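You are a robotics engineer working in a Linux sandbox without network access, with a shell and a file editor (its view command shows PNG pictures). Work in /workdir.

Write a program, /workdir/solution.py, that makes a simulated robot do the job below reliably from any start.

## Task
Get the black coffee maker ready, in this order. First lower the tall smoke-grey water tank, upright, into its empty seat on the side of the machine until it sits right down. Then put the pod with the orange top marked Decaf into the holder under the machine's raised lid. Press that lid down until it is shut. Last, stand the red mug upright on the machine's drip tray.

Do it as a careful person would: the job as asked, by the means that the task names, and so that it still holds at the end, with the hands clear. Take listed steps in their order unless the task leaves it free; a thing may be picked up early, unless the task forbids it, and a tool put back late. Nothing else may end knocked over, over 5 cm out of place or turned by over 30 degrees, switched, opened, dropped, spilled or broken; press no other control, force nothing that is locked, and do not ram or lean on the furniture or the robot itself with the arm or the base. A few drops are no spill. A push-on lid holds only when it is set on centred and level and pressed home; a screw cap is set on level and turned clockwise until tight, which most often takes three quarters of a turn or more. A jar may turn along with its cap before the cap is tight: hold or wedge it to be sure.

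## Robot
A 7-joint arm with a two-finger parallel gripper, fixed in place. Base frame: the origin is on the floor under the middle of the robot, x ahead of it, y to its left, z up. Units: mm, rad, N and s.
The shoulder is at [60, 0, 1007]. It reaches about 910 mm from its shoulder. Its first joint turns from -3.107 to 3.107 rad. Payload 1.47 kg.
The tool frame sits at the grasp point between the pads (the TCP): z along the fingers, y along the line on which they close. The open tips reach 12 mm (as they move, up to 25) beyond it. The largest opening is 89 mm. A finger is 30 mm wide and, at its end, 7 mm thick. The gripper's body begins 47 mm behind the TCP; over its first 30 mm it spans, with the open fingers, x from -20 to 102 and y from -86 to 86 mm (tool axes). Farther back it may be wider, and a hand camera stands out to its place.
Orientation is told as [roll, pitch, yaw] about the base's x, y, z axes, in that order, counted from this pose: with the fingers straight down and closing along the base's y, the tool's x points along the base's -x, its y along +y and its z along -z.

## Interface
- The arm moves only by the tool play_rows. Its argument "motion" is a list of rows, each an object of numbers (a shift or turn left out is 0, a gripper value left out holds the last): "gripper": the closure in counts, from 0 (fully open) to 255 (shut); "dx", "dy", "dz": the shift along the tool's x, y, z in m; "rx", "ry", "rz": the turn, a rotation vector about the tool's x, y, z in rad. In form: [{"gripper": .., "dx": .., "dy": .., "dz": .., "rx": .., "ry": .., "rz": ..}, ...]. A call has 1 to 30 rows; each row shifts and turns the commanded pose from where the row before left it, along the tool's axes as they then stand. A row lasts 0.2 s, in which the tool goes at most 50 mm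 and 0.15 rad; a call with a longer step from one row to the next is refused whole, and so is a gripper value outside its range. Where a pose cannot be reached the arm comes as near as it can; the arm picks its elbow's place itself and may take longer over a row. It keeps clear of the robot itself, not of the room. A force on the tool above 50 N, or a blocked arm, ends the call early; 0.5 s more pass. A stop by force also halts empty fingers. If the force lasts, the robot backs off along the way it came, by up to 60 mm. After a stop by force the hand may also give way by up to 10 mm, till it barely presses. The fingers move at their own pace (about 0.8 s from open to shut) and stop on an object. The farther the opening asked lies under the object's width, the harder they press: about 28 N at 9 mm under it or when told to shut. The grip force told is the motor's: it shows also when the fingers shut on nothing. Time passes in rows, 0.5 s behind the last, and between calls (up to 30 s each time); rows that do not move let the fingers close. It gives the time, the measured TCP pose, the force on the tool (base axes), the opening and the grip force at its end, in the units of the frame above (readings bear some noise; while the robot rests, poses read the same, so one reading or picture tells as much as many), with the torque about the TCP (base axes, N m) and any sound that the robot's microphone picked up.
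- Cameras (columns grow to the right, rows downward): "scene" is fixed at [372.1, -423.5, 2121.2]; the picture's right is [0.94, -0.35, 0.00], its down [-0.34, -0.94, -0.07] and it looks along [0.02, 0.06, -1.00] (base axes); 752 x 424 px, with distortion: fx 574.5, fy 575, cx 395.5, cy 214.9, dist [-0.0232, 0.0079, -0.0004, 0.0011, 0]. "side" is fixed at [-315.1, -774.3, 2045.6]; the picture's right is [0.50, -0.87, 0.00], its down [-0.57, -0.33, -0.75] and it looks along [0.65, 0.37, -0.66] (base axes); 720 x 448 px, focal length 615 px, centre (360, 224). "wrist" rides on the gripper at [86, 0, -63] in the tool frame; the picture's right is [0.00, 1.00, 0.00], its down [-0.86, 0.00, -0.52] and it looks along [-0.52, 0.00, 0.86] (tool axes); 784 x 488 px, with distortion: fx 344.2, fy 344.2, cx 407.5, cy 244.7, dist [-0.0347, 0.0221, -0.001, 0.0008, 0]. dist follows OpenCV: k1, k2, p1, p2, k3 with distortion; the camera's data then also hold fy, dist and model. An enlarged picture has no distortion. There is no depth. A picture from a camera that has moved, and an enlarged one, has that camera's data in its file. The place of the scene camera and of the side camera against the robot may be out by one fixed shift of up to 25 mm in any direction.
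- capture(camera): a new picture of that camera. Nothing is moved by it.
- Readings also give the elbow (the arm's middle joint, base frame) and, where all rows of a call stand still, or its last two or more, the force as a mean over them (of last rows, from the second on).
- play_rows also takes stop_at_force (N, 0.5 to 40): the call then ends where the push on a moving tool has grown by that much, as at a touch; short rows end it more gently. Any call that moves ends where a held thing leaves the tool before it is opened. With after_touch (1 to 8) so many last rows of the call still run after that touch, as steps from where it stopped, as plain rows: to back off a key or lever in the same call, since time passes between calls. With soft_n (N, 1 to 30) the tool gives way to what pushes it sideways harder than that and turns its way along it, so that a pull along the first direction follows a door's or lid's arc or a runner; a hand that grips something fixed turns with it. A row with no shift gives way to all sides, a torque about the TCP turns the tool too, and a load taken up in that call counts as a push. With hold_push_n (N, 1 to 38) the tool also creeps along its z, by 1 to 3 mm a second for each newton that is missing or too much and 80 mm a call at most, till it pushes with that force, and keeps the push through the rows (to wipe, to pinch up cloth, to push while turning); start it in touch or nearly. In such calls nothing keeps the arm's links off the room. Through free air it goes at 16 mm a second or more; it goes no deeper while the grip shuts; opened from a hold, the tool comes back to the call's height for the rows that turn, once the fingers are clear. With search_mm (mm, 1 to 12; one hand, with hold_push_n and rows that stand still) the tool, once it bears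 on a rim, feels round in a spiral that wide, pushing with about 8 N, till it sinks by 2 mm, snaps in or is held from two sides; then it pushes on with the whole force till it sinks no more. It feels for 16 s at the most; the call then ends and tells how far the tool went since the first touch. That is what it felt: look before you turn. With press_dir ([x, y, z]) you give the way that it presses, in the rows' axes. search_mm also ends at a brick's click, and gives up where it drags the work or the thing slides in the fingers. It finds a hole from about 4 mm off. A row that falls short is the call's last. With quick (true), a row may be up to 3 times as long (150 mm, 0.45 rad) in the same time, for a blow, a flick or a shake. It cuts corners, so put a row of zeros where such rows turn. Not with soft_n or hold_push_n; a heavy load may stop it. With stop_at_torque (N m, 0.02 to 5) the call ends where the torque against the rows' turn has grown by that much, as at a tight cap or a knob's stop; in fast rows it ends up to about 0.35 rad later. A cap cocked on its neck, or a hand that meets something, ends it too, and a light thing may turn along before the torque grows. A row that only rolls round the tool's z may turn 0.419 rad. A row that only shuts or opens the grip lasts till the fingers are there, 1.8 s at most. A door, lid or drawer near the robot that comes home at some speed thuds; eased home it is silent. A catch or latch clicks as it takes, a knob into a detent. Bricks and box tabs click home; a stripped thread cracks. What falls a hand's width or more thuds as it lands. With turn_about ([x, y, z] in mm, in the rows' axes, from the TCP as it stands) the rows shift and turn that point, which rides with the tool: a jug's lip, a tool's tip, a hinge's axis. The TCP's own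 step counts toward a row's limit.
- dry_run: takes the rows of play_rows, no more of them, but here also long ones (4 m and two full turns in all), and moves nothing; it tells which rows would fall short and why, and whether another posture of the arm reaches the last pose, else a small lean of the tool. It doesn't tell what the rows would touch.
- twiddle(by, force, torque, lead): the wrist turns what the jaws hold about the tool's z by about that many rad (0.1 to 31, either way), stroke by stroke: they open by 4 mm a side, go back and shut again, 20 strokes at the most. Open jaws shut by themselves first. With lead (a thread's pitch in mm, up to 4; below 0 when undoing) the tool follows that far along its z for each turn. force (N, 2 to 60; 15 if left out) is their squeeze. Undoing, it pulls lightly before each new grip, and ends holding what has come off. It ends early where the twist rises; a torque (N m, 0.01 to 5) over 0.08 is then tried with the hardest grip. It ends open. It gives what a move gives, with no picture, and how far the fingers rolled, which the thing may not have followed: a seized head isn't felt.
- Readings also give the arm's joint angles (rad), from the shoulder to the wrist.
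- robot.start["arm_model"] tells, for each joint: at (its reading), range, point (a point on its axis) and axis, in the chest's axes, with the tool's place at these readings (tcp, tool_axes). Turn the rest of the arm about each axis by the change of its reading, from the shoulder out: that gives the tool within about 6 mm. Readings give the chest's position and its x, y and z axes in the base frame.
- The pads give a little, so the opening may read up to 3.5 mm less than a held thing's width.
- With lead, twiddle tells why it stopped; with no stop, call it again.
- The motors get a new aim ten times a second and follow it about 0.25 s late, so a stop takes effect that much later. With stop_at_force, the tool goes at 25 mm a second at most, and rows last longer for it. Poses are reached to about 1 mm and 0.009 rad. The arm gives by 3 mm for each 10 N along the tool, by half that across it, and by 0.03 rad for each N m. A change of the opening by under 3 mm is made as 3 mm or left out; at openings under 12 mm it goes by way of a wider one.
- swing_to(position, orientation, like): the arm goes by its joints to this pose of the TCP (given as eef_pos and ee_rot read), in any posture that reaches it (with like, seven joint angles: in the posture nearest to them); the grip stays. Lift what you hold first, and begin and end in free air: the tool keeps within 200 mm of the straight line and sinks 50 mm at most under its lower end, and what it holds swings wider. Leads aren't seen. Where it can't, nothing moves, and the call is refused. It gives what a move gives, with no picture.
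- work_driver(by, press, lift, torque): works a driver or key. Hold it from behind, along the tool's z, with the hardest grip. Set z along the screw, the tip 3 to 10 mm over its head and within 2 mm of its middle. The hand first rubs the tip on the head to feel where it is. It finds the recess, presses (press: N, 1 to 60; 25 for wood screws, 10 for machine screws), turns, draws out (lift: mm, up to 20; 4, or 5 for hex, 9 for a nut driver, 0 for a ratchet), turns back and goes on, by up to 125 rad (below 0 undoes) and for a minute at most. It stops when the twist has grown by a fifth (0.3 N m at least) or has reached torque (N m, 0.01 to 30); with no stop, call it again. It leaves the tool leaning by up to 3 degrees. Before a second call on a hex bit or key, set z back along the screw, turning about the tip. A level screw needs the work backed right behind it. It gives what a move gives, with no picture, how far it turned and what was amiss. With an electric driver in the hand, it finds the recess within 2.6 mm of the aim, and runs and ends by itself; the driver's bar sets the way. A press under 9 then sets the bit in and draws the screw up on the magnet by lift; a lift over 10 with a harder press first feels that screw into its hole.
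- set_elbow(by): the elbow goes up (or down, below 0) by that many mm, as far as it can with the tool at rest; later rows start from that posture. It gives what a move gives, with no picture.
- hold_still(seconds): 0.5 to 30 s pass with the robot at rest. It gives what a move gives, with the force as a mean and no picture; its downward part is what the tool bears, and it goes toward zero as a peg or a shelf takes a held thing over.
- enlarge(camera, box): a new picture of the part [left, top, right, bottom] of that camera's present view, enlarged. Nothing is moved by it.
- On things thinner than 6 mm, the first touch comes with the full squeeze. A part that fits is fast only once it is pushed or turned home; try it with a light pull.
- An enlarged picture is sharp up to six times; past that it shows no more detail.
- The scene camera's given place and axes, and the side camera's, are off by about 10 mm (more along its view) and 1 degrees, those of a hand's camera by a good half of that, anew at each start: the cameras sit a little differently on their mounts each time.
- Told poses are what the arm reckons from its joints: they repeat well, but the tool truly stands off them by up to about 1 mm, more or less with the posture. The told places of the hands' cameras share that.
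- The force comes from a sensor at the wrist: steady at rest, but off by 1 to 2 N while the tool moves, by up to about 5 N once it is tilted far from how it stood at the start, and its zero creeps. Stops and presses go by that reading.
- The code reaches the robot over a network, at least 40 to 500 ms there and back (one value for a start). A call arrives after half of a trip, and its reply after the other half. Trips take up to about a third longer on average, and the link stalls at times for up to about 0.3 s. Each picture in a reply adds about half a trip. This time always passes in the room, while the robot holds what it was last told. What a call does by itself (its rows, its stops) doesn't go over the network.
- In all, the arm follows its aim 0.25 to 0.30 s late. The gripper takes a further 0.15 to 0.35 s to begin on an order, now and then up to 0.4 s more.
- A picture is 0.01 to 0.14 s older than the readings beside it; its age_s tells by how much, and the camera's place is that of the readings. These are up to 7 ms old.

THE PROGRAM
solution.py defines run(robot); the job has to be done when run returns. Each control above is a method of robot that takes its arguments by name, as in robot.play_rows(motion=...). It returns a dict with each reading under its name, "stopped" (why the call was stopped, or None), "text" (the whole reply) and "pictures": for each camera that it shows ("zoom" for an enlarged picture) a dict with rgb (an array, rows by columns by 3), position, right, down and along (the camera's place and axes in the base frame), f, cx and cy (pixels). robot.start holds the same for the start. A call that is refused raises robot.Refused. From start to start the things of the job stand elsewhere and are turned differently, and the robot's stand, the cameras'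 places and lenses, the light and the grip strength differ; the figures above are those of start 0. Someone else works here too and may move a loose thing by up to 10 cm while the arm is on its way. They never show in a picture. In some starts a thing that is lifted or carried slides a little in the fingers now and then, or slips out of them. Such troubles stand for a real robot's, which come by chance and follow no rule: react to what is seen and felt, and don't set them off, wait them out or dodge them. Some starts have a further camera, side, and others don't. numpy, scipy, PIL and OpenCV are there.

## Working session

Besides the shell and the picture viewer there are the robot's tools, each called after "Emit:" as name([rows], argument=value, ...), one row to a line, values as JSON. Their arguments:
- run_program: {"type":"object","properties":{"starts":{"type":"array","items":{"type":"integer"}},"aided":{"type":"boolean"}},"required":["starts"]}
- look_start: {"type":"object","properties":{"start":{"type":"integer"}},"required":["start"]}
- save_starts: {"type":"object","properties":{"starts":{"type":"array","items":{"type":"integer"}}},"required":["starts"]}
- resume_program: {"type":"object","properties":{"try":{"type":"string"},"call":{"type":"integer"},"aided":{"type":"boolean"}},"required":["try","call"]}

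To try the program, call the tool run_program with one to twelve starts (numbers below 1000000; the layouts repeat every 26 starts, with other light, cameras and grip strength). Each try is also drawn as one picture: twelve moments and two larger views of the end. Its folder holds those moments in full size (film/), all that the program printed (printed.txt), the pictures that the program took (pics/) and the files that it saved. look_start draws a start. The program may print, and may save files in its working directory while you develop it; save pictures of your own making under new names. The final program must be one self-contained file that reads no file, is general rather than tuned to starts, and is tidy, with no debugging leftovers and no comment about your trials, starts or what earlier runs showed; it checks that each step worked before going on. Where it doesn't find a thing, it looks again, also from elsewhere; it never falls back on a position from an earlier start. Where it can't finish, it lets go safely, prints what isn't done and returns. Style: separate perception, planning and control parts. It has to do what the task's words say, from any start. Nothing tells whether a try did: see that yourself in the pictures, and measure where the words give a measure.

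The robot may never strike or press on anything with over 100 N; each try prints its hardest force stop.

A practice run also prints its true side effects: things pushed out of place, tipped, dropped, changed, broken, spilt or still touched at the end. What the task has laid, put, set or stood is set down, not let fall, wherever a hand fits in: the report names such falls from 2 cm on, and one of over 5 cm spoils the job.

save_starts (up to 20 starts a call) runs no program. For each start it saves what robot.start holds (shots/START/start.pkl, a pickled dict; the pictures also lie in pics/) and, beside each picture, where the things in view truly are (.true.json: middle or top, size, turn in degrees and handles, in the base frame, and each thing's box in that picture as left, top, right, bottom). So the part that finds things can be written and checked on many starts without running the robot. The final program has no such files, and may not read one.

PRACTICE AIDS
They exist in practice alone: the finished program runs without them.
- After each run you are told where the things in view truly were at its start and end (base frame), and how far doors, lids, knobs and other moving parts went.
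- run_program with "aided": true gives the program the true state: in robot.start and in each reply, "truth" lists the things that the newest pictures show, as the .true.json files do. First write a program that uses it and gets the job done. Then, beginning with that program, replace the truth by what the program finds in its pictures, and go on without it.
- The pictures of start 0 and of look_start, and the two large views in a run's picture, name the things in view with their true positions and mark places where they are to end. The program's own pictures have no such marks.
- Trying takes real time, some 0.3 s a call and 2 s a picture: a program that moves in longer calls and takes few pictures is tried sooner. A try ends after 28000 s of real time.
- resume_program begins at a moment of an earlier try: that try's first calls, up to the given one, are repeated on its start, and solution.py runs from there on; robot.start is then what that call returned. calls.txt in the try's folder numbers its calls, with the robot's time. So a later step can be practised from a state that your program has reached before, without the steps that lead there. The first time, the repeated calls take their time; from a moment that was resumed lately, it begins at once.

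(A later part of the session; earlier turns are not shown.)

Emit:
run_program(starts=[145,146,147,148,149,150,151,152,153,154,155,156])

```text
start 145: the program ran to its end; ended at 248 s after 188 calls; force stops 0; side effects: none; picture: runs/039_start145/film.png
truly, at the start (base frame, mm): water tank middle [420.0, 290.0, 1040.0], turned 0.0 degrees; coffee pod middle [833.0, 237.0, 936.0], turned 94.0 degrees; pod holder top [530.0, 365.0, 1130.0], turned 0.0 degrees; pod lid middle [530.0, 387.0, 1240.0], turned to 61.9 degrees (shut 0.0, open 75.0); mug middle [726.0, 377.0, 963.0], turned 175.0 degrees; drip tray top [530.0, 365.0, 935.0], turned 0.0 degrees
truly, at the end (base frame, mm): water tank middle [413.0, 523.0, 1060.0], turned 0.0 degrees; coffee pod middle [530.0, 362.0, 1151.0], turned 127.0 degrees; pod holder top [530.0, 365.0, 1130.0], turned 0.0 degrees; pod lid middle [530.0, 361.0, 1189.0], turned to -0.0 degrees (shut 0.0, open 75.0); mug middle [521.0, 346.0, 983.0], turned -120.0 degrees; drip tray top [530.0, 365.0, 935.0], turned 0.0 degrees; pod coffee maker middle [491.0, 455.0, 1062.0], turned 0.0 degrees; small cup button middle [495.0, 505.0, 1212.0], slid to -0.0 (shut 0.0, open 2.0); large cup button middle [565.0, 505.0, 1212.0], slid to -0.0 (shut 0.0, open 2.0); coffee maker power button middle [530.0, 565.0, 1212.0], slid to -0.0 (shut 0.0, open 2.0); coffee drawer middle [608.0, 447.0, 779.0], slid to 0.0 (shut 0.0, open 444.0); coffee pod middle [733.0, 474.0, 940.0], turned -150.0 degrees
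truly, parts that move: pod lid turns from 0 (shut) to 75 (open) degrees: 61.9 at the start, -0 to 61.9 on the way, -0 at the end; large cup button slides from 0 (shut) to 2 (open) mm: -0 at the start, -0 to -0 on the way, -0 at the end; small cup button slides from 0 (shut) to 2 (open) mm: -0 at the start, -0 to -0 on the way, -0 at the end; coffee maker power button slides from 0 (shut) to 2 (open) mm: -0 at the start, -0 to -0 on the way, -0 at the end; disc tray slides from 0 (shut) to 135 (open) mm: 0 at the start, 0 to 0 on the way, 0 at the end; radio power button slides from 0 (shut) to 2 (open) mm: -0 at the start, -0 to -0 on the way, -0 at the end; chip clip jaw turns from 0 (shut) to 24 (open) degrees: -0 at the start, -0 to -0 on the way, -0 at the end; coffee drawer slides from 0 (shut) to 444 (open) mm: 0 at the start, 0 to 0 on the way, 0 at the end
The coffee maker is ready.

start 146: the program ran to its end; ended at 262 s after 166 calls; force stops 0; side effects: none; picture: runs/039_start146/film.png
truly, at the start (base frame, mm): water tank middle [320.0, 390.0, 1040.0], turned 0.0 degrees; water tank seat top [312.0, 622.0, 935.0], turned 0.0 degrees; coffee pod middle [611.0, 303.0, 936.0], turned 103.0 degrees; pod holder top [430.0, 465.0, 1130.0], turned 0.0 degrees; pod lid middle [430.0, 487.0, 1240.0], turned to 61.9 degrees (shut 0.0, open 75.0); mug middle [729.0, 351.0, 963.0], turned -95.0 degrees; drip tray top [430.0, 465.0, 935.0], turned 0.0 degrees
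truly, at the end (base frame, mm): water tank middle [311.0, 622.0, 1060.0], turned 0.0 degrees; water tank seat top [312.0, 622.0, 935.0], turned 0.0 degrees; coffee pod middle [429.0, 463.0, 1151.0], turned 102.0 degrees; pod lid middle [430.0, 461.0, 1189.0], turned to -0.0 degrees (shut 0.0, open 75.0); mug middle [434.0, 444.0, 983.0], turned -75.0 degrees; pod coffee maker middle [390.0, 555.0, 1062.0], turned 0.0 degrees; large cup button middle [465.0, 605.0, 1212.0], slid to -0.0 (shut 0.0, open 2.0); small cup button middle [395.0, 605.0, 1212.0], slid to -0.0 (shut 0.0, open 2.0); coffee drawer middle [508.0, 547.0, 779.0], slid to 0.0 (shut 0.0, open 444.0); coffee pod box middle [637.0, 625.0, 1035.0], turned 90.0 degrees; coffee pod middle [633.0, 625.0, 940.0], turned -110.0 degrees; coffee maker power button middle [430.0, 665.0, 1212.0], slid to -0.0 (shut 0.0, open 2.0); coffee pod middle [687.0, 625.0, 940.0], turned 130.0 degrees; coffee pod middle [633.0, 676.0, 940.0], turned -70.0 degrees
truly, parts that move: pod lid turns from 0 (shut) to 75 (open) degrees: 61.9 at the start, -0 to 61.9 on the way, -0 at the end; large cup button slides from 0 (shut) to 2 (open) mm: -0 at the start, -0 to -0 on the way, -0 at the end; small cup button slides from 0 (shut) to 2 (open) mm: -0 at the start, -0 to -0 on the way, -0 at the end; coffee maker power button slides from 0 (shut) to 2 (open) mm: -0 at the start, -0 to -0 on the way, -0 at the end; radio power button slides from 0 (shut) to 2 (open) mm: -0 at the start, -0 to -0 on the way, -0 at the end; disc play button slides from 0 (shut) to 2 (open) mm: -0 at the start, -0 to -0 on the way, -0 at the end; next track button slides from 0 (shut) to 2 (open) mm: -0 at the start, -0 to -0 on the way, -0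 at the end; disc tray slides from 0 (shut) to 135 (open) mm: 0 at the start, 0 to 0 on the way, 0 at the end
The mug is not where it was; looking again.
The coffee maker is ready.

start 147: the program ran to its end; ended at 325 s after 219 calls; force stops 0; side effects: none; picture: runs/039_start147/film.png
truly, at the start (base frame, mm): water tank middle [440.0, -116.0, 1040.0], turned -143.0 degrees; water tank seat top [590.0, 148.0, 935.0], turned -45.0 degrees; coffee pod middle [767.0, -255.0, 936.0], turned 146.0 degrees; pod holder top [562.0, -46.0, 1130.0], turned -45.0 degrees; pod lid middle [577.0, -31.0, 1240.0], turned to 61.9 degrees (shut 0.0, open 75.0); mug middle [677.0, -362.0, 963.0], turned 119.0 degrees; drip tray top [562.0, -46.0, 935.0], turned -45.0 degrees; small cup button middle [636.0, 78.0, 1212.0], slid to -0.0 (shut 0.0, open 2.0); large cup button middle [686.0, 28.0, 1212.0], slid to -0.0 (shut 0.0, open 2.0); whiskey glass middle [530.0, 398.0, 1260.0], turned -49.0 degrees; pod coffee maker middle [598.0, 46.0, 1062.0], turned -45.0 degrees; coffee maker power button middle [704.0, 95.0, 1212.0], slid to -0.0 (shut 0.0, open 2.0); whiskey glass middle [459.0, 471.0, 1260.0], turned -33.0 degrees
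truly, at the end (base frame, mm): water tank middle [590.0, 148.0, 1060.0], turned -45.0 degrees; coffee pod middle [562.0, -46.0, 1151.0], turned 148.0 degrees; pod holder top [562.0, -46.0, 1130.0], turned -45.0 degrees; pod lid middle [559.0, -49.0, 1189.0], turned to -0.0 degrees (shut 0.0, open 75.0); mug middle [546.0, -61.0, 983.0], turned -135.0 degrees; drip tray top [562.0, -46.0, 935.0], turned -45.0 degrees; pod coffee maker middle [598.0, 46.0, 1062.0], turned -45.0 degrees; small cup button middle [636.0, 78.0, 1212.0], slid to -0.0 (shut 0.0, open 2.0); large cup button middle [686.0, 28.0, 1212.0], slid to -0.0 (shut 0.0, open 2.0); coffee drawer middle [675.0, -43.0, 779.0], slid to 0.0 (shut 0.0, open 444.0); coffee maker power button middle [704.0, 95.0, 1212.0], slid to -0.0 (shut 0.0, open 2.0); coffee pod box middle [821.0, -79.0, 1035.0], turned 45.0 degrees; coffee pod middle [819.0, -76.0, 940.0], turned -155.0 degrees
truly, parts that move: pod lid turns from 0 (shut) to 75 (open) degrees: 61.9 at the start, -0 to 61.9 on the way, -0 at the end; small cup button slides from 0 (shut) to 2 (open) mm: -0 at the start, -0 to -0 on the way, -0 at the end; large cup button slides from 0 (shut) to 2 (open) mm: -0 at the start, -0 to -0 on the way, -0 at the end; coffee maker power button slides from 0 (shut) to 2 (open) mm: -0 at the start, -0 to -0 on the way, -0 at the end; disc tray slides from 0 (shut) to 135 (open) mm: 0 at the start, 0 to 0 on the way, 0 at the end; radio power button slides from 0 (shut) to 2 (open) mm: -0 at the start, -0 to -0 on the way, -0 at the end; coffee drawer slides from 0 (shut) to 444 (open) mm: 0 at the start, 0 to 0 on the way, 0 at the end; chip clip jaw turns from 0 (shut) to 24 (open) degrees: -0 at the start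, -0 to -0 on the way, -0 at the end
The coffee maker is ready.

start 148: the program ran to its end; ended at 235 s after 162 calls; force stops 0; side effects: none; picture: runs/039_start148/film.png
truly, at the start (base frame, mm): water tank middle [337.0, 339.0, 1040.0], turned 84.0 degrees; water tank seat top [312.0, 622.0, 935.0], turned 0.0 degrees; coffee pod middle [713.0, 325.0, 936.0], turned 151.0 degrees; pod holder top [430.0, 465.0, 1130.0], turned 0.0 degrees; pod lid middle [430.0, 487.0, 1240.0], turned to 61.9 degrees (shut 0.0, open 75.0); mug middle [642.0, 458.0, 963.0], turned 37.0 degrees; drip tray top [430.0, 465.0, 935.0], turned 0.0 degrees
truly, at the end (base frame, mm): water tank middle [311.0, 623.0, 1060.0], turned -180.0 degrees; coffee pod middle [429.0, 464.0, 1151.0], turned 162.0 degrees; pod holder top [430.0, 465.0, 1130.0], turned 0.0 degrees; pod lid middle [430.0, 461.0, 1189.0], turned to -0.0 degrees (shut 0.0, open 75.0); mug middle [442.0, 467.0, 983.0], turned 47.0 degrees; drip tray top [430.0, 465.0, 935.0], turned 0.0 degrees; pod coffee maker middle [391.0, 555.0, 1062.0], turned 0.0 degrees; small cup button middle [395.0, 605.0, 1212.0], slid to -0.0 (shut 0.0, open 2.0); large cup button middle [465.0, 605.0, 1212.0], slid to -0.0 (shut 0.0, open 2.0); coffee pod middle [633.0, 574.0, 940.0], turned -150.0 degrees; coffee drawer middle [508.0, 547.0, 779.0], slid to 0.0 (shut 0.0, open 444.0); coffee maker power button middle [430.0, 665.0, 1212.0], slid to -0.0 (shut 0.0, open 2.0); coffee pod middle [687.0, 574.0, 940.0], turned 90.0 degrees; coffee pod middle [633.0, 625.0, 940.0], turned -110.0 degrees; coffee pod box middle [637.0, 625.0, 1035.0], turned 90.0 degrees; coffee pod middle [687.0, 625.0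, 940.0], turned 130.0 degrees
truly, parts that move: pod lid turns from 0 (shut) to 75 (open) degrees: 61.9 at the start, -0 to 61.9 on the way, -0 at the end; large cup button slides from 0 (shut) to 2 (open) mm: -0 at the start, -0 to -0 on the way, -0 at the end; small cup button slides from 0 (shut) to 2 (open) mm: -0 at the start, -0 to -0 on the way, -0 at the end; coffee maker power button slides from 0 (shut) to 2 (open) mm: -0 at the start, -0 to -0 on the way, -0 at the end; radio power button slides from 0 (shut) to 2 (open) mm: -0 at the start, -0 to -0 on the way, -0 at the end; disc tray slides from 0 (shut) to 135 (open) mm: 0 at the start, 0 to 0 on the way, 0 at the end; disc play button slides from 0 (shut) to 2 (open) mm: -0 at the start, -0 to -0 on the way, -0 at the end; left dish cabinet door turns from 0 (shut) to 100 (open) degrees: 0 at the start, 0 to 0 on the way, 0 at the end
The coffee maker is ready.

start 149: the program ran to its end; ended at 263 s after 180 calls; force stops 0; side effects: none; picture: runs/039_start149/film.png
truly, at the start (base frame, mm): water tank middle [420.0, 290.0, 1040.0], turned 0.0 degrees; coffee pod middle [721.0, 289.0, 936.0], turned -80.0 degrees; pod holder top [530.0, 365.0, 1130.0], turned 0.0 degrees; pod lid middle [530.0, 387.0, 1240.0], turned to 61.9 degrees (shut 0.0, open 75.0); mug middle [905.0, 218.0, 963.0], turned 164.0 degrees; drip tray top [530.0, 365.0, 935.0], turned 0.0 degrees
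truly, at the end (base frame, mm): water tank middle [412.0, 523.0, 1060.0], turned 0.0 degrees; coffee pod middle [530.0, 365.0, 1151.0], turned -64.0 degrees; pod holder top [530.0, 365.0, 1130.0], turned 0.0 degrees; pod lid middle [530.0, 361.0, 1189.0], turned to -0.0 degrees (shut 0.0, open 75.0); mug middle [521.0, 345.0, 983.0], turned -121.0 degrees; drip tray top [530.0, 365.0, 935.0], turned 0.0 degrees; pod coffee maker middle [491.0, 455.0, 1062.0], turned 0.0 degrees; small cup button middle [495.0, 505.0, 1212.0], slid to -0.0 (shut 0.0, open 2.0); large cup button middle [565.0, 505.0, 1212.0], slid to -0.0 (shut 0.0, open 2.0); coffee maker power button middle [530.0, 565.0, 1212.0], slid to -0.0 (shut 0.0, open 2.0); coffee drawer middle [608.0, 447.0, 779.0], slid to 0.0 (shut 0.0, open 444.0); coffee pod middle [733.0, 474.0, 940.0], turned -150.0 degrees
truly, parts that move: pod lid turns from 0 (shut) to 75 (open) degrees: 61.9 at the start, -0 to 61.9 on the way, -0 at the end; large cup button slides from 0 (shut) to 2 (open) mm: -0 at the start, -0 to -0 on the way, -0 at the end; small cup button slides from 0 (shut) to 2 (open) mm: -0 at the start, -0 to -0 on the way, -0 at the end; coffee maker power button slides from 0 (shut) to 2 (open) mm: -0 at the start, -0 to -0 on the way, -0 at the end; disc tray slides from 0 (shut) to 135 (open) mm: 0 at the start, 0 to 0 on the way, 0 at the end; radio power button slides from 0 (shut) to 2 (open) mm: -0 at the start, -0 to -0 on the way, -0 at the end; chip clip jaw turns from 0 (shut) to 24 (open) degrees: -0 at the start, -0 to -0 on the way, -0 at the end; coffee drawer slides from 0 (shut) to 444 (open) mm: 0 at the start, 0 to 0 on the way, 0 at the end
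The coffee maker is ready.

start 150: the program ran to its end; ended at 344 s after 225 calls; force stops 0; side effects: none; picture: runs/039_start150/film.png
truly, at the start (base frame, mm): water tank middle [490.0, -320.0, 1040.0], turned -90.0 degrees; water tank seat top [722.0, -312.0, 935.0], turned -90.0 degrees; coffee pod middle [408.0, -527.0, 936.0], turned 14.0 degrees; pod holder top [565.0, -430.0, 1130.0], turned -90.0 degrees; pod lid middle [587.0, -430.0, 1240.0], turned to 61.9 degrees (shut 0.0, open 75.0); mug middle [438.0, -785.0, 963.0], turned 148.0 degrees
truly, at the end (base frame, mm): water tank middle [722.0, -311.0, 1060.0], turned -90.0 degrees; water tank seat top [722.0, -312.0, 935.0], turned -90.0 degrees; coffee pod middle [564.0, -430.0, 1151.0], turned 72.0 degrees; pod lid middle [561.0, -430.0, 1189.0], turned to -0.0 degrees (shut 0.0, open 75.0); mug middle [543.0, -435.0, 983.0], turned -166.0 degrees; pod coffee maker middle [655.0, -391.0, 1062.0], turned -90.0 degrees; large cup button middle [705.0, -465.0, 1212.0], slid to -0.0 (shut 0.0, open 2.0); small cup button middle [705.0, -395.0, 1212.0], slid to -0.0 (shut 0.0, open 2.0); coffee pod middle [674.0, -687.0, 940.0], turned 0.0 degrees; coffee drawer middle [647.0, -508.0, 779.0], slid to 0.0 (shut 0.0, open 444.0); coffee pod box middle [725.0, -637.0, 1035.0], turned 0.0 degrees; coffee pod middle [725.0, -633.0, 940.0], turned 160.0 degrees; coffee maker power button middle [765.0, -430.0, 1212.0], slid to -0.0 (shut 0.0, open 2.0); coffee pod middle [725.0, -687.0, 940.0], turned 40.0 degrees; coffee pod middle [776.0, -633.0, 940.0], turned -160.0 degrees
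truly, parts that move: pod lid turns from 0 (shut) to 75 (open) degrees: 61.9 at the start, -0 to 61.9 on the way, -0 at the end; small cup button slides from 0 (shut) to 2 (open) mm: -0 at the start, -0 to -0 on the way, -0 at the end; large cup button slides from 0 (shut) to 2 (open) mm: -0 at the start, -0 to -0 on the way, -0 at the end; coffee maker power button slides from 0 (shut) to 2 (open) mm: -0 at the start, -0 to -0 on the way, -0 at the end; disc tray slides from 0 (shut) to 135 (open) mm: 0 at the start, 0 to 0 on the way, 0 at the end; coffee drawer slides from 0 (shut) to 444 (open) mm: 0 at the start, 0 to 0 on the way, 0 at the end; chip clip jaw turns from 0 (shut) to 24 (open) degrees: -0 at the start, -0 to -0 on the way, -0 at the end; left dish cabinet door turns from 0 (shut) to 100 (open) degrees: 0 at the start, 0 to 0 on the way, 0 at the end
The pod slipped out; looking again.
The pod has slid in the fingers; looking again.
The coffee maker is ready.

start 151: the program ran to its end; ended at 308 s after 200 calls; force stops 0; side effects: none; picture: runs/039_start151/film.png
truly, at the start (base frame, mm): water tank middle [270.0, 540.0, 1040.0], turned 0.0 degrees; water tank seat top [262.0, 772.0, 935.0], turned 0.0 degrees; coffee pod middle [534.0, 501.0, 936.0], turned -172.0 degrees; pod holder top [380.0, 615.0, 1130.0], turned 0.0 degrees; pod lid middle [380.0, 637.0, 1240.0], turned to 61.9 degrees (shut 0.0, open 75.0); mug middle [657.0, 487.0, 963.0], turned 160.0 degrees; drip tray top [380.0, 615.0, 935.0], turned 0.0 degrees
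truly, at the end (base frame, mm): water tank middle [263.0, 773.0, 1060.0], turned 0.0 degrees; coffee pod middle [381.0, 618.0, 1151.0], turned -166.0 degrees; pod holder top [380.0, 615.0, 1130.0], turned 0.0 degrees; pod lid middle [380.0, 611.0, 1189.0], turned to -0.0 degrees (shut 0.0, open 75.0); mug middle [372.0, 596.0, 983.0], turned -120.0 degrees; drip tray top [380.0, 615.0, 935.0], turned 0.0 degrees; pod coffee maker middle [341.0, 705.0, 1062.0], turned 0.0 degrees; small cup button middle [345.0, 755.0, 1212.0], slid to -0.0 (shut 0.0, open 2.0); large cup button middle [415.0, 755.0, 1212.0], slid to -0.0 (shut 0.0, open 2.0); coffee maker power button middle [380.0, 815.0, 1212.0], slid to -0.0 (shut 0.0, open 2.0); coffee drawer middle [458.0, 697.0, 779.0], slid to 0.0 (shut 0.0, open 444.0); coffee pod middle [583.0, 724.0, 940.0], turned -150.0 degrees
truly, parts that move: pod lid turns from 0 (shut) to 75 (open) degrees: 61.9 at the start, -0 to 61.9 on the way, -0 at the end; large cup button slides from 0 (shut) to 2 (open) mm: -0 at the start, -0 to -0 on the way, -0 at the end; small cup button slides from 0 (shut) to 2 (open) mm: -0 at the start, -0 to -0 on the way, -0 at the end; coffee maker power button slides from 0 (shut) to 2 (open) mm: -0 at the start, -0 to -0 on the way, -0 at the end; disc tray slides from 0 (shut) to 135 (open) mm: 0 at the start, 0 to 0 on the way, 0 at the end; radio power button slides from 0 (shut) to 2 (open) mm: -0 at the start, -0 to -0 on the way, -0 at the end; disc play button slides from 0 (shut) to 2 (open) mm: -0 at the start, -0 to -0 on the way, -0 at the end; coffee drawer slides from 0 (shut) to 444 (open) mm: 0 at the start, 0 to 0 on the way, 0 at the end
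The mug is not where it was; looking again.
The coffee maker is ready.

start 152: the program ran to its end; ended at 247 s after 152 calls; force stops 0; side effects: none; picture: runs/039_start152/film.png
truly, at the start (base frame, mm): water tank middle [502.0, -21.0, 1040.0], turned -45.0 degrees; water tank seat top [660.0, 148.0, 935.0], turned -45.0 degrees; coffee pod middle [585.0, -184.0, 936.0], turned -28.0 degrees; pod holder top [633.0, -46.0, 1130.0], turned -45.0 degrees; pod lid middle [648.0, -31.0, 1240.0], turned to 61.9 degrees (shut 0.0, open 75.0); mug middle [782.0, -295.0, 963.0], turned -6.0 degrees; drip tray top [633.0, -46.0, 935.0], turned -45.0 degrees; small cup button middle [707.0, 78.0, 1212.0], slid to -0.0 (shut 0.0, open 2.0); large cup button middle [757.0, 28.0, 1212.0], slid to -0.0 (shut 0.0, open 2.0); pod coffee maker middle [669.0, 46.0, 1062.0], turned -45.0 degrees
truly, at the end (base frame, mm): water tank middle [661.0, 149.0, 1060.0], turned -45.0 degrees; coffee pod middle [634.0, -45.0, 1151.0], turned -13.0 degrees; pod holder top [633.0, -46.0, 1130.0], turned -45.0 degrees; pod lid middle [630.0, -49.0, 1189.0], turned to -0.0 degrees (shut 0.0, open 75.0); mug middle [641.0, -55.0, 983.0], turned -4.0 degrees; drip tray top [633.0, -46.0, 935.0], turned -45.0 degrees; pod coffee maker middle [669.0, 46.0, 1062.0], turned -45.0 degrees; small cup button middle [707.0, 78.0, 1212.0], slid to -0.0 (shut 0.0, open 2.0); large cup button middle [757.0, 28.0, 1212.0], slid to -0.0 (shut 0.0, open 2.0); coffee maker power button middle [774.0, 95.0, 1212.0], slid to -0.0 (shut 0.0, open 2.0); coffee drawer middle [746.0, -43.0, 779.0], slid to 0.0 (shut 0.0, open 444.0); coffee pod middle [890.0, -76.0, 940.0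], turned -155.0 degrees; coffee pod box middle [892.0, -79.0, 1035.0], turned 45.0 degrees; coffee pod middle [928.0, -115.0, 940.0], turned 85.0 degrees; coffee pod middle [926.0, -40.0, 940.0], turned -115.0 degrees
truly, parts that move: pod lid turns from 0 (shut) to 75 (open) degrees: 61.9 at the start, -0 to 61.9 on the way, -0 at the end; small cup button slides from 0 (shut) to 2 (open) mm: -0 at the start, -0 to -0 on the way, -0 at the end; large cup button slides from 0 (shut) to 2 (open) mm: -0 at the start, -0 to -0 on the way, -0 at the end; coffee maker power button slides from 0 (shut) to 2 (open) mm: -0 at the start, -0 to -0 on the way, -0 at the end; disc tray slides from 0 (shut) to 135 (open) mm: 0 at the start, 0 to 0 on the way, 0 at the end; radio power button slides from 0 (shut) to 2 (open) mm: -0 at the start, -0 to -0 on the way, -0 at the end; coffee drawer slides from 0 (shut) to 444 (open) mm: 0 at the start, 0 to 0 on the way, 0 at the end; chip clip jaw turns from 0 (shut) to 24 (open) degrees: -0 at the start, -0 to -0 on the way, -0 at the end
The pod is not where it was; looking again.
The coffee maker is ready.

start 153: the program ran to its end; ended at 264 s after 201 calls; force stops 0; side effects: none; picture: runs/039_start153/film.png
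truly, at the start (base frame, mm): water tank middle [163.0, 502.0, 1040.0], turned 45.0 degrees; water tank seat top [-7.0, 660.0, 935.0], turned 45.0 degrees; coffee pod middle [364.0, 797.0, 936.0], turned -81.0 degrees; pod holder top [187.0, 633.0, 1130.0], turned 45.0 degrees; pod lid middle [172.0, 648.0, 1240.0], turned to 61.9 degrees (shut 0.0, open 75.0); mug middle [487.0, 762.0, 963.0], turned -32.0 degrees; drip tray top [187.0, 633.0, 935.0], turned 45.0 degrees
truly, at the end (base frame, mm): water tank middle [-6.0, 661.0, 1060.0], turned 45.0 degrees; water tank seat top [-7.0, 660.0, 935.0], turned 45.0 degrees; coffee pod middle [188.0, 632.0, 1151.0], turned -18.0 degrees; pod holder top [187.0, 633.0, 1130.0], turned 45.0 degrees; pod lid middle [190.0, 630.0, 1189.0], turned to -0.0 degrees (shut 0.0, open 75.0); mug middle [189.0, 649.0, 983.0], turned 89.0 degrees; drip tray top [187.0, 633.0, 935.0], turned 45.0 degrees; pod coffee maker middle [96.0, 669.0, 1062.0], turned 45.0 degrees; large cup button middle [113.0, 757.0, 1212.0], slid to -0.0 (shut 0.0, open 2.0); small cup button middle [64.0, 707.0, 1212.0], slid to -0.0 (shut 0.0, open 2.0); coffee drawer middle [184.0, 746.0, 779.0], slid to 0.0 (shut 0.0, open 444.0); coffee maker power button middle [46.0, 774.0, 1212.0], slid to -0.0 (shut 0.0, open 2.0); coffee pod box middle [220.0, 892.0, 1035.0], turned 135.0 degrees; coffee pod middle [218.0, 890.0, 940.0], turned -65.0 degrees; coffee pod middle [256.0, 928.0, 940.0], turned 175.0 degrees; coffee pod middle [182.0, 926.0, 940.0], turned -25.0 degrees
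truly, parts that move: pod lid turns from 0 (shut) to 75 (open) degrees: 61.9 at the start, -0 to 61.9 on the way, -0 at the end; large cup button slides from 0 (shut) to 2 (open) mm: -0 at the start, -0 to -0 on the way, -0 at the end; small cup button slides from 0 (shut) to 2 (open) mm: -0 at the start, -0 to -0 on the way, -0 at the end; coffee maker power button slides from 0 (shut) to 2 (open) mm: -0 at the start, -0 to -0 on the way, -0 at the end; disc tray slides from 0 (shut) to 135 (open) mm: 0 at the start, 0 to 0 on the way, 0 at the end; coffee drawer slides from 0 (shut) to 444 (open) mm: 0 at the start, 0 to 0 on the way, 0 at the end; chip clip jaw turns from 0 (shut) to 24 (open) degrees: -0 at the start, -0 to -0 on the way, -0 at the end; radio power button slides from 0 (shut) to 2 (open) mm: -0 at the start, -0 to -0 on the way, -0 at the end
The arm found no way to where it was to go; looking again.
The coffee maker is ready.

start 154: the program ran to its end; ended at 262 s after 188 calls; force stops 0; side effects: none; picture: runs/039_start154/film.png
truly, at the start (base frame, mm): water tank middle [440.0, -270.0, 1040.0], turned -90.0 degrees; water tank seat top [672.0, -262.0, 935.0], turned -90.0 degrees; coffee pod middle [350.0, -597.0, 936.0], turned -52.0 degrees; pod holder top [515.0, -380.0, 1130.0], turned -90.0 degrees; pod lid middle [537.0, -380.0, 1240.0], turned to 61.9 degrees (shut 0.0, open 75.0); mug middle [506.0, -565.0, 963.0], turned -75.0 degrees; drip tray top [515.0, -380.0, 935.0], turned -90.0 degrees
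truly, at the end (base frame, mm): water tank middle [672.0, -259.0, 1060.0], turned -90.0 degrees; coffee pod middle [510.0, -378.0, 1151.0], turned -35.0 degrees; pod holder top [515.0, -380.0, 1130.0], turned -90.0 degrees; pod lid middle [511.0, -380.0, 1189.0], turned to -0.0 degrees (shut 0.0, open 75.0); mug middle [513.0, -395.0, 983.0], turned -62.0 degrees; drip tray top [515.0, -380.0, 935.0], turned -90.0 degrees; pod coffee maker middle [605.0, -341.0, 1062.0], turned -90.0 degrees; small cup button middle [655.0, -345.0, 1212.0], slid to -0.0 (shut 0.0, open 2.0); large cup button middle [655.0, -415.0, 1212.0], slid to -0.0 (shut 0.0, open 2.0); coffee pod middle [624.0, -583.0, 940.0], turned 120.0 degrees; coffee drawer middle [597.0, -458.0, 779.0], slid to 0.0 (shut 0.0, open 444.0); coffee maker power button middle [715.0, -380.0, 1212.0], slid to -0.0 (shut 0.0, open 2.0); coffee pod middle [624.0, -637.0, 940.0], turned 0.0 degrees; coffee pod middle [675.0, -583.0, 940.0], turned 160.0 degrees; coffee pod box middle [675.0, -587.0, 1035.0], turned 0.0 degrees; coffee pod middle [675.0, -637.0, 940.0], turned 40.0 degrees
truly, parts that move: pod lid turns from 0 (shut) to 75 (open) degrees: 61.9 at the start, -0 to 61.9 on the way, -0 at the end; small cup button slides from 0 (shut) to 2 (open) mm: -0 at the start, -0 to -0 on the way, -0 at the end; large cup button slides from 0 (shut) to 2 (open) mm: -0 at the start, -0 to -0 on the way, -0 at the end; coffee maker power button slides from 0 (shut) to 2 (open) mm: -0 at the start, -0 to -0 on the way, -0 at the end; disc tray slides from 0 (shut) to 135 (open) mm: 0 at the start, 0 to 0 on the way, 0 at the end; radio power button slides from 0 (shut) to 2 (open) mm: -0 at the start, -0 to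 -0 on the way, -0 at the end; chip clip jaw turns from 0 (shut) to 24 (open) degrees: -0 at the start, -0 to -0 on the way, -0 at the end; coffee drawer slides from 0 (shut) to 444 (open) mm: 0 at the start, 0 to 0 on the way, 0 at the end
The tank has slid in the fingers; looking again.
The coffee maker is ready.

start 155: the program ran to its end; ended at 295 s after 215 calls; force stops 0; side effects: none; picture: runs/039_start155/film.png
truly, at the start (base frame, mm): water tank middle [540.0, -270.0, 1040.0], turned -90.0 degrees; water tank seat top [772.0, -262.0, 935.0], turned -90.0 degrees; coffee pod middle [497.0, -384.0, 936.0], turned -44.0 degrees; pod holder top [615.0, -380.0, 1130.0], turned -90.0 degrees; pod lid middle [637.0, -380.0, 1240.0], turned to 61.9 degrees (shut 0.0, open 75.0); mug middle [577.0, -599.0, 963.0], turned -159.0 degrees; drip tray top [615.0, -380.0, 935.0], turned -90.0 degrees
truly, at the end (base frame, mm): water tank middle [773.0, -262.0, 1060.0], turned -89.0 degrees; coffee pod middle [615.0, -381.0, 1151.0], turned -43.0 degrees; pod holder top [615.0, -380.0, 1130.0], turned -90.0 degrees; pod lid middle [611.0, -380.0, 1189.0], turned to -0.0 degrees (shut 0.0, open 75.0); mug middle [592.0, -381.0, 983.0], turned -179.0 degrees; drip tray top [615.0, -380.0, 935.0], turned -90.0 degrees; pod coffee maker middle [705.0, -341.0, 1062.0], turned -90.0 degrees; large cup button middle [755.0, -415.0, 1212.0], slid to -0.0 (shut 0.0, open 2.0); small cup button middle [755.0, -345.0, 1212.0], slid to -0.0 (shut 0.0, open 2.0); coffee drawer middle [697.0, -458.0, 779.0], slid to 0.0 (shut 0.0, open 444.0); coffee maker power button middle [815.0, -380.0, 1212.0], slid to -0.0 (shut 0.0, open 2.0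); coffee pod box middle [775.0, -587.0, 1035.0], turned 0.0 degrees; coffee pod middle [775.0, -583.0, 940.0], turned 160.0 degrees
truly, parts that move: pod lid turns from 0 (shut) to 75 (open) degrees: 61.9 at the start, -0 to 61.9 on the way, -0 at the end; large cup button slides from 0 (shut) to 2 (open) mm: -0 at the start, -0 to -0 on the way, -0 at the end; small cup button slides from 0 (shut) to 2 (open) mm: -0 at the start, -0 to -0 on the way, -0 at the end; coffee maker power button slides from 0 (shut) to 2 (open) mm: -0 at the start, -0 to -0 on the way, -0 at the end; disc tray slides from 0 (shut) to 135 (open) mm: 0 at the start, 0 to 0 on the way, 0 at the end; radio power button slides from 0 (shut) to 2 (open) mm: -0 at the start, -0 to -0 on the way, -0 at the end; coffee drawer slides from 0 (shut) to 444 (open) mm: 0 at the start, 0 to 0 on the way, 0 at the end; disc play button slides from 0 (shut) to 2 (open) mm: -0 at the start, -0 to -0 on the way, -0 at the end
The tank slipped out; looking again.
The coffee maker is ready.

start 156: the program ran to its end; ended at 213 s after 155 calls; force stops 0; side effects: none; picture: runs/039_start156/film.png
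truly, at the start (base frame, mm): water tank middle [490.0, -220.0, 1040.0], turned -90.0 degrees; water tank seat top [722.0, -212.0, 935.0], turned -90.0 degrees; coffee pod middle [460.0, -657.0, 936.0], turned 126.0 degrees; pod holder top [565.0, -330.0, 1130.0], turned -90.0 degrees; pod lid middle [587.0, -330.0, 1240.0], turned to 61.9 degrees (shut 0.0, open 75.0); mug middle [448.0, -528.0, 963.0], turned 135.0 degrees; drip tray top [565.0, -330.0, 935.0], turned -90.0 degrees
truly, at the end (base frame, mm): water tank middle [723.0, -211.0, 1060.0], turned -90.0 degrees; coffee pod middle [567.0, -328.0, 1151.0], turned 126.0 degrees; pod holder top [565.0, -330.0, 1130.0], turned -90.0 degrees; pod lid middle [561.0, -330.0, 1189.0], turned to -0.0 degrees (shut 0.0, open 75.0); mug middle [544.0, -324.0, 983.0], turned 165.0 degrees; drip tray top [565.0, -330.0, 935.0], turned -90.0 degrees; pod coffee maker middle [655.0, -291.0, 1062.0], turned -90.0 degrees; small cup button middle [705.0, -295.0, 1212.0], slid to -0.0 (shut 0.0, open 2.0); large cup button middle [705.0, -365.0, 1212.0], slid to -0.0 (shut 0.0, open 2.0); coffee pod middle [674.0, -533.0, 940.0], turned 120.0 degrees; coffee drawer middle [647.0, -408.0, 779.0], slid to 0.0 (shut 0.0, open 444.0); coffee maker power button middle [765.0, -330.0, 1212.0], slid to -0.0 (shut 0.0, open 2.0)
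truly, parts that move: pod lid turns from 0 (shut) to 75 (open) degrees: 61.9 at the start, -0 to 61.9 on the way, -0 at the end; small cup button slides from 0 (shut) to 2 (open) mm: -0 at the start, -0 to -0 on the way, -0 at the end; large cup button slides from 0 (shut) to 2 (open) mm: -0 at the start, -0 to -0 on the way, -0 at the end; coffee maker power button slides from 0 (shut) to 2 (open) mm: -0 at the start, -0 to -0 on the way, -0 at the end; left dish cabinet door turns from 0 (shut) to 100 (open) degrees: 0 at the start, 0 to 0 on the way, 0 at the end; disc tray slides from 0 (shut) to 135 (open) mm: 0 at the start, 0 to 0 on the way, 0 at the end; radio power button slides from 0 (shut) to 2 (open) mm: -0 at the start, -0 to -0 on the way, -0 at the end; chip clip jaw turns from 0 (shut) to 24 (open) degrees: -0 at the start, -0 to -0 on the way, -0 at the end
The coffee maker is ready.
```

View /workdir/runs/039_start150/film.png

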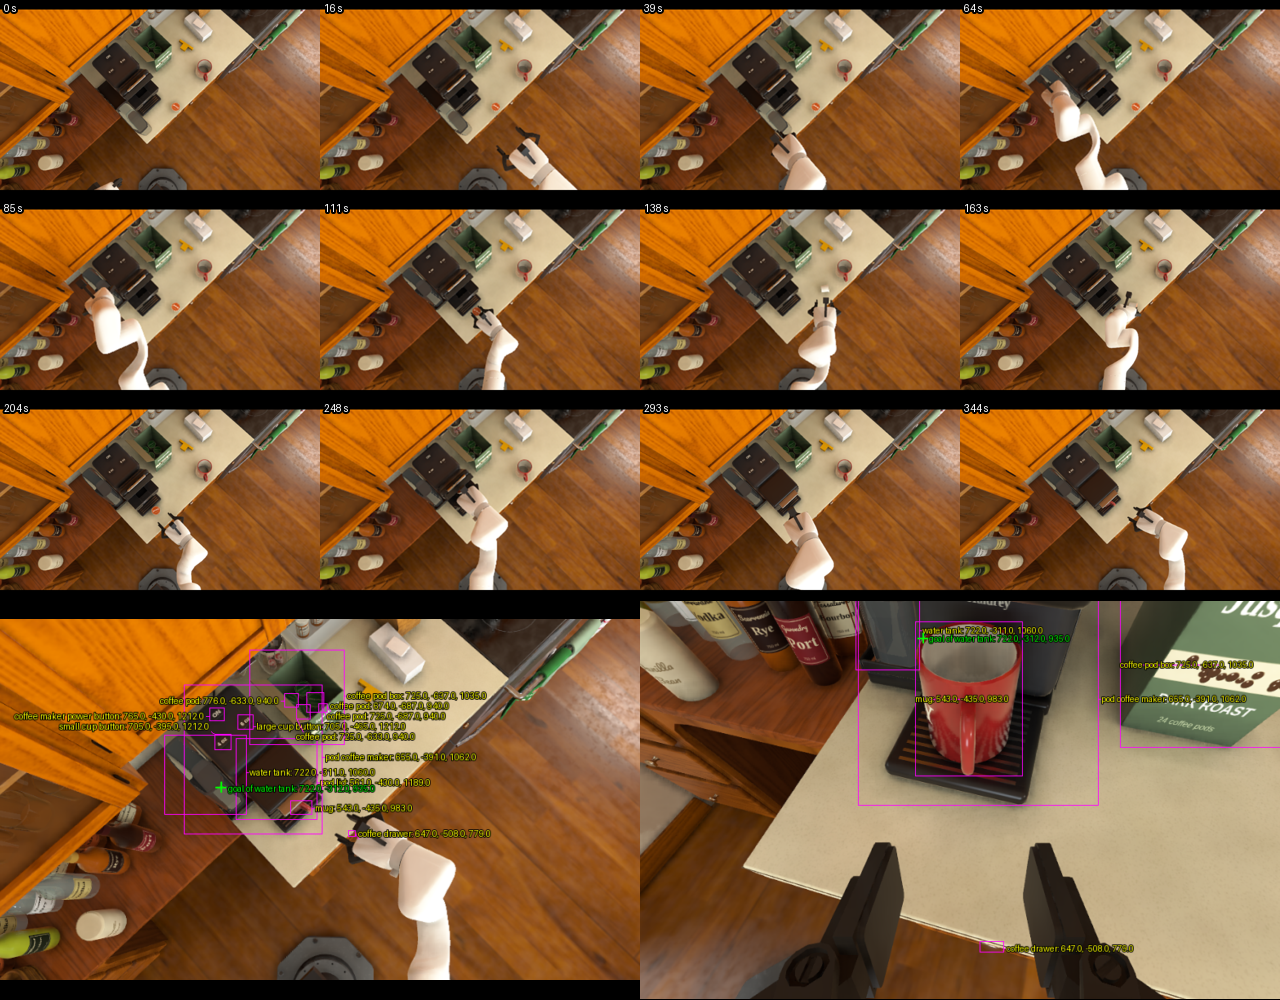

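View /workdir/runs/039_start155/film.png

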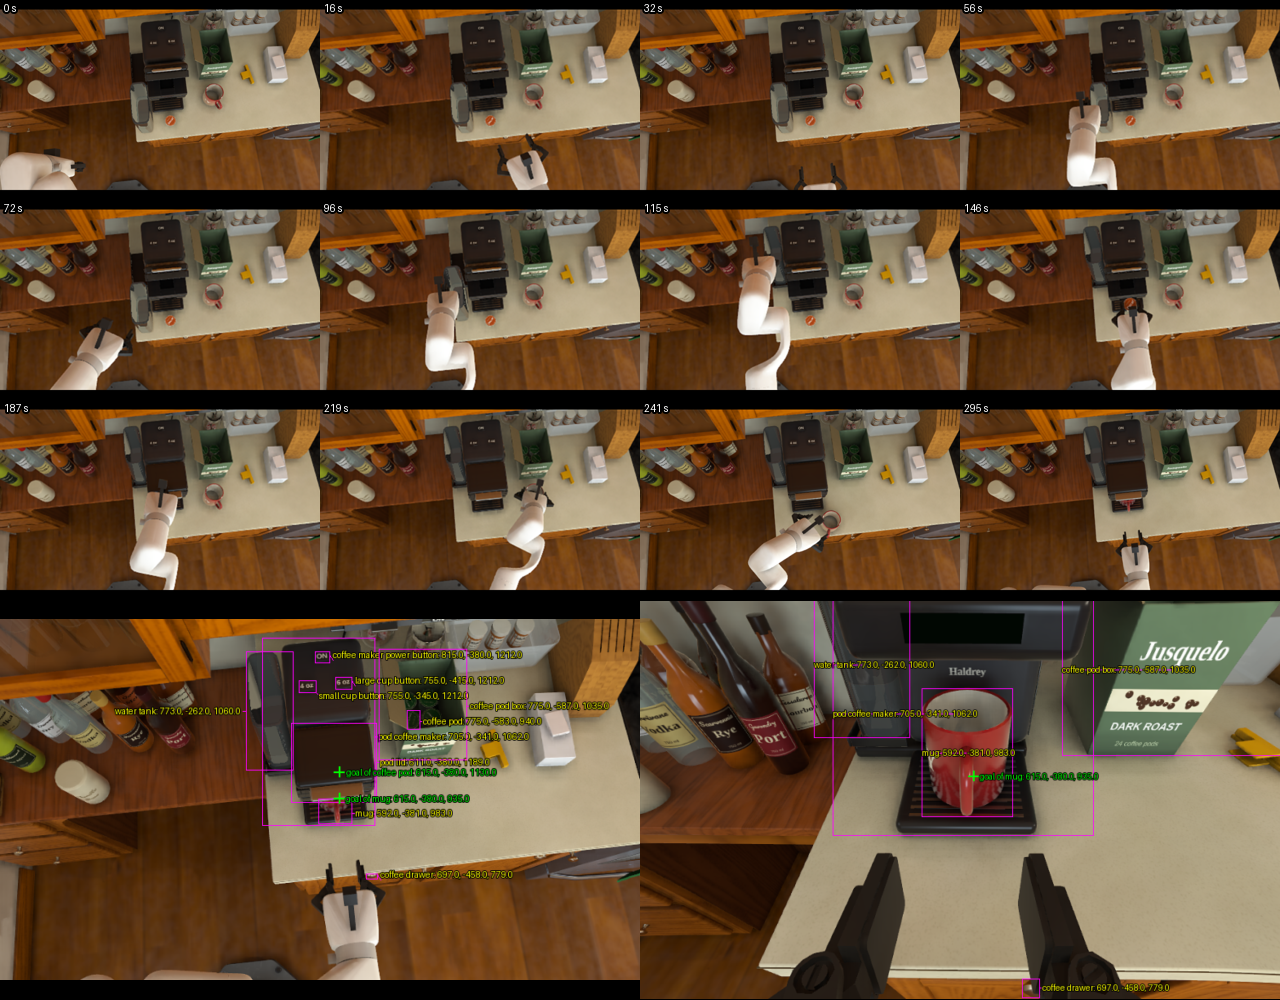

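```bash
cd /workdir && cp solution.py final_run039.py; ls runs/039_start150 runs/039_start150/pics | head -80 | tr '\n' ' '
```

```text
runs/039_start150: calls.txt film film.png pics printed.txt solution.py  runs/039_start150/pics: 000_scene.json 000_scene.png 000_side.json 000_side.png 000_wrist.json 000_wrist.png 001_scene.json 001_scene.png 002_scene.json 002_scene.png 009_wrist.json 009_wrist.png 013_wrist.json 013_wrist.png 020_wrist.json 020_wrist.png 024_wrist.json 024_wrist.png 025_scene.json 025_scene.png 029_wrist.json 029_wrist.png 031_wrist.json 031_wrist.png 036_wrist.json 036_wrist.png 041_wrist.json 041_wrist.png 044_wrist.json 044_wrist.png 046_wrist.json 046_wrist.png 049_wrist.json 049_wrist.png 051_wrist.json 051_wrist.png 054_wrist.json 054_wrist.png 060_wrist.json 060_wrist.png 066_wrist.json 066_wrist.png 067_scene.json 067_scene.png 076_wrist.json 076_wrist.png 079_wrist.json 079_wrist.png 083_wrist.json 083_wrist.png 088_wrist.json 088_wrist.png 091_wrist.json 091_wrist.png 094_wrist.json 094_wrist.png 103_scene.json 103_scene.png 104_scene.json 104_scene.png 107_wrist.json 107_wrist.png 111_wrist.json 111_wrist.png 115_wrist.json 115_wrist.png 118_wrist.json 118_wrist.png 121_wrist.json 121_wrist.png 123_wrist.json 
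```

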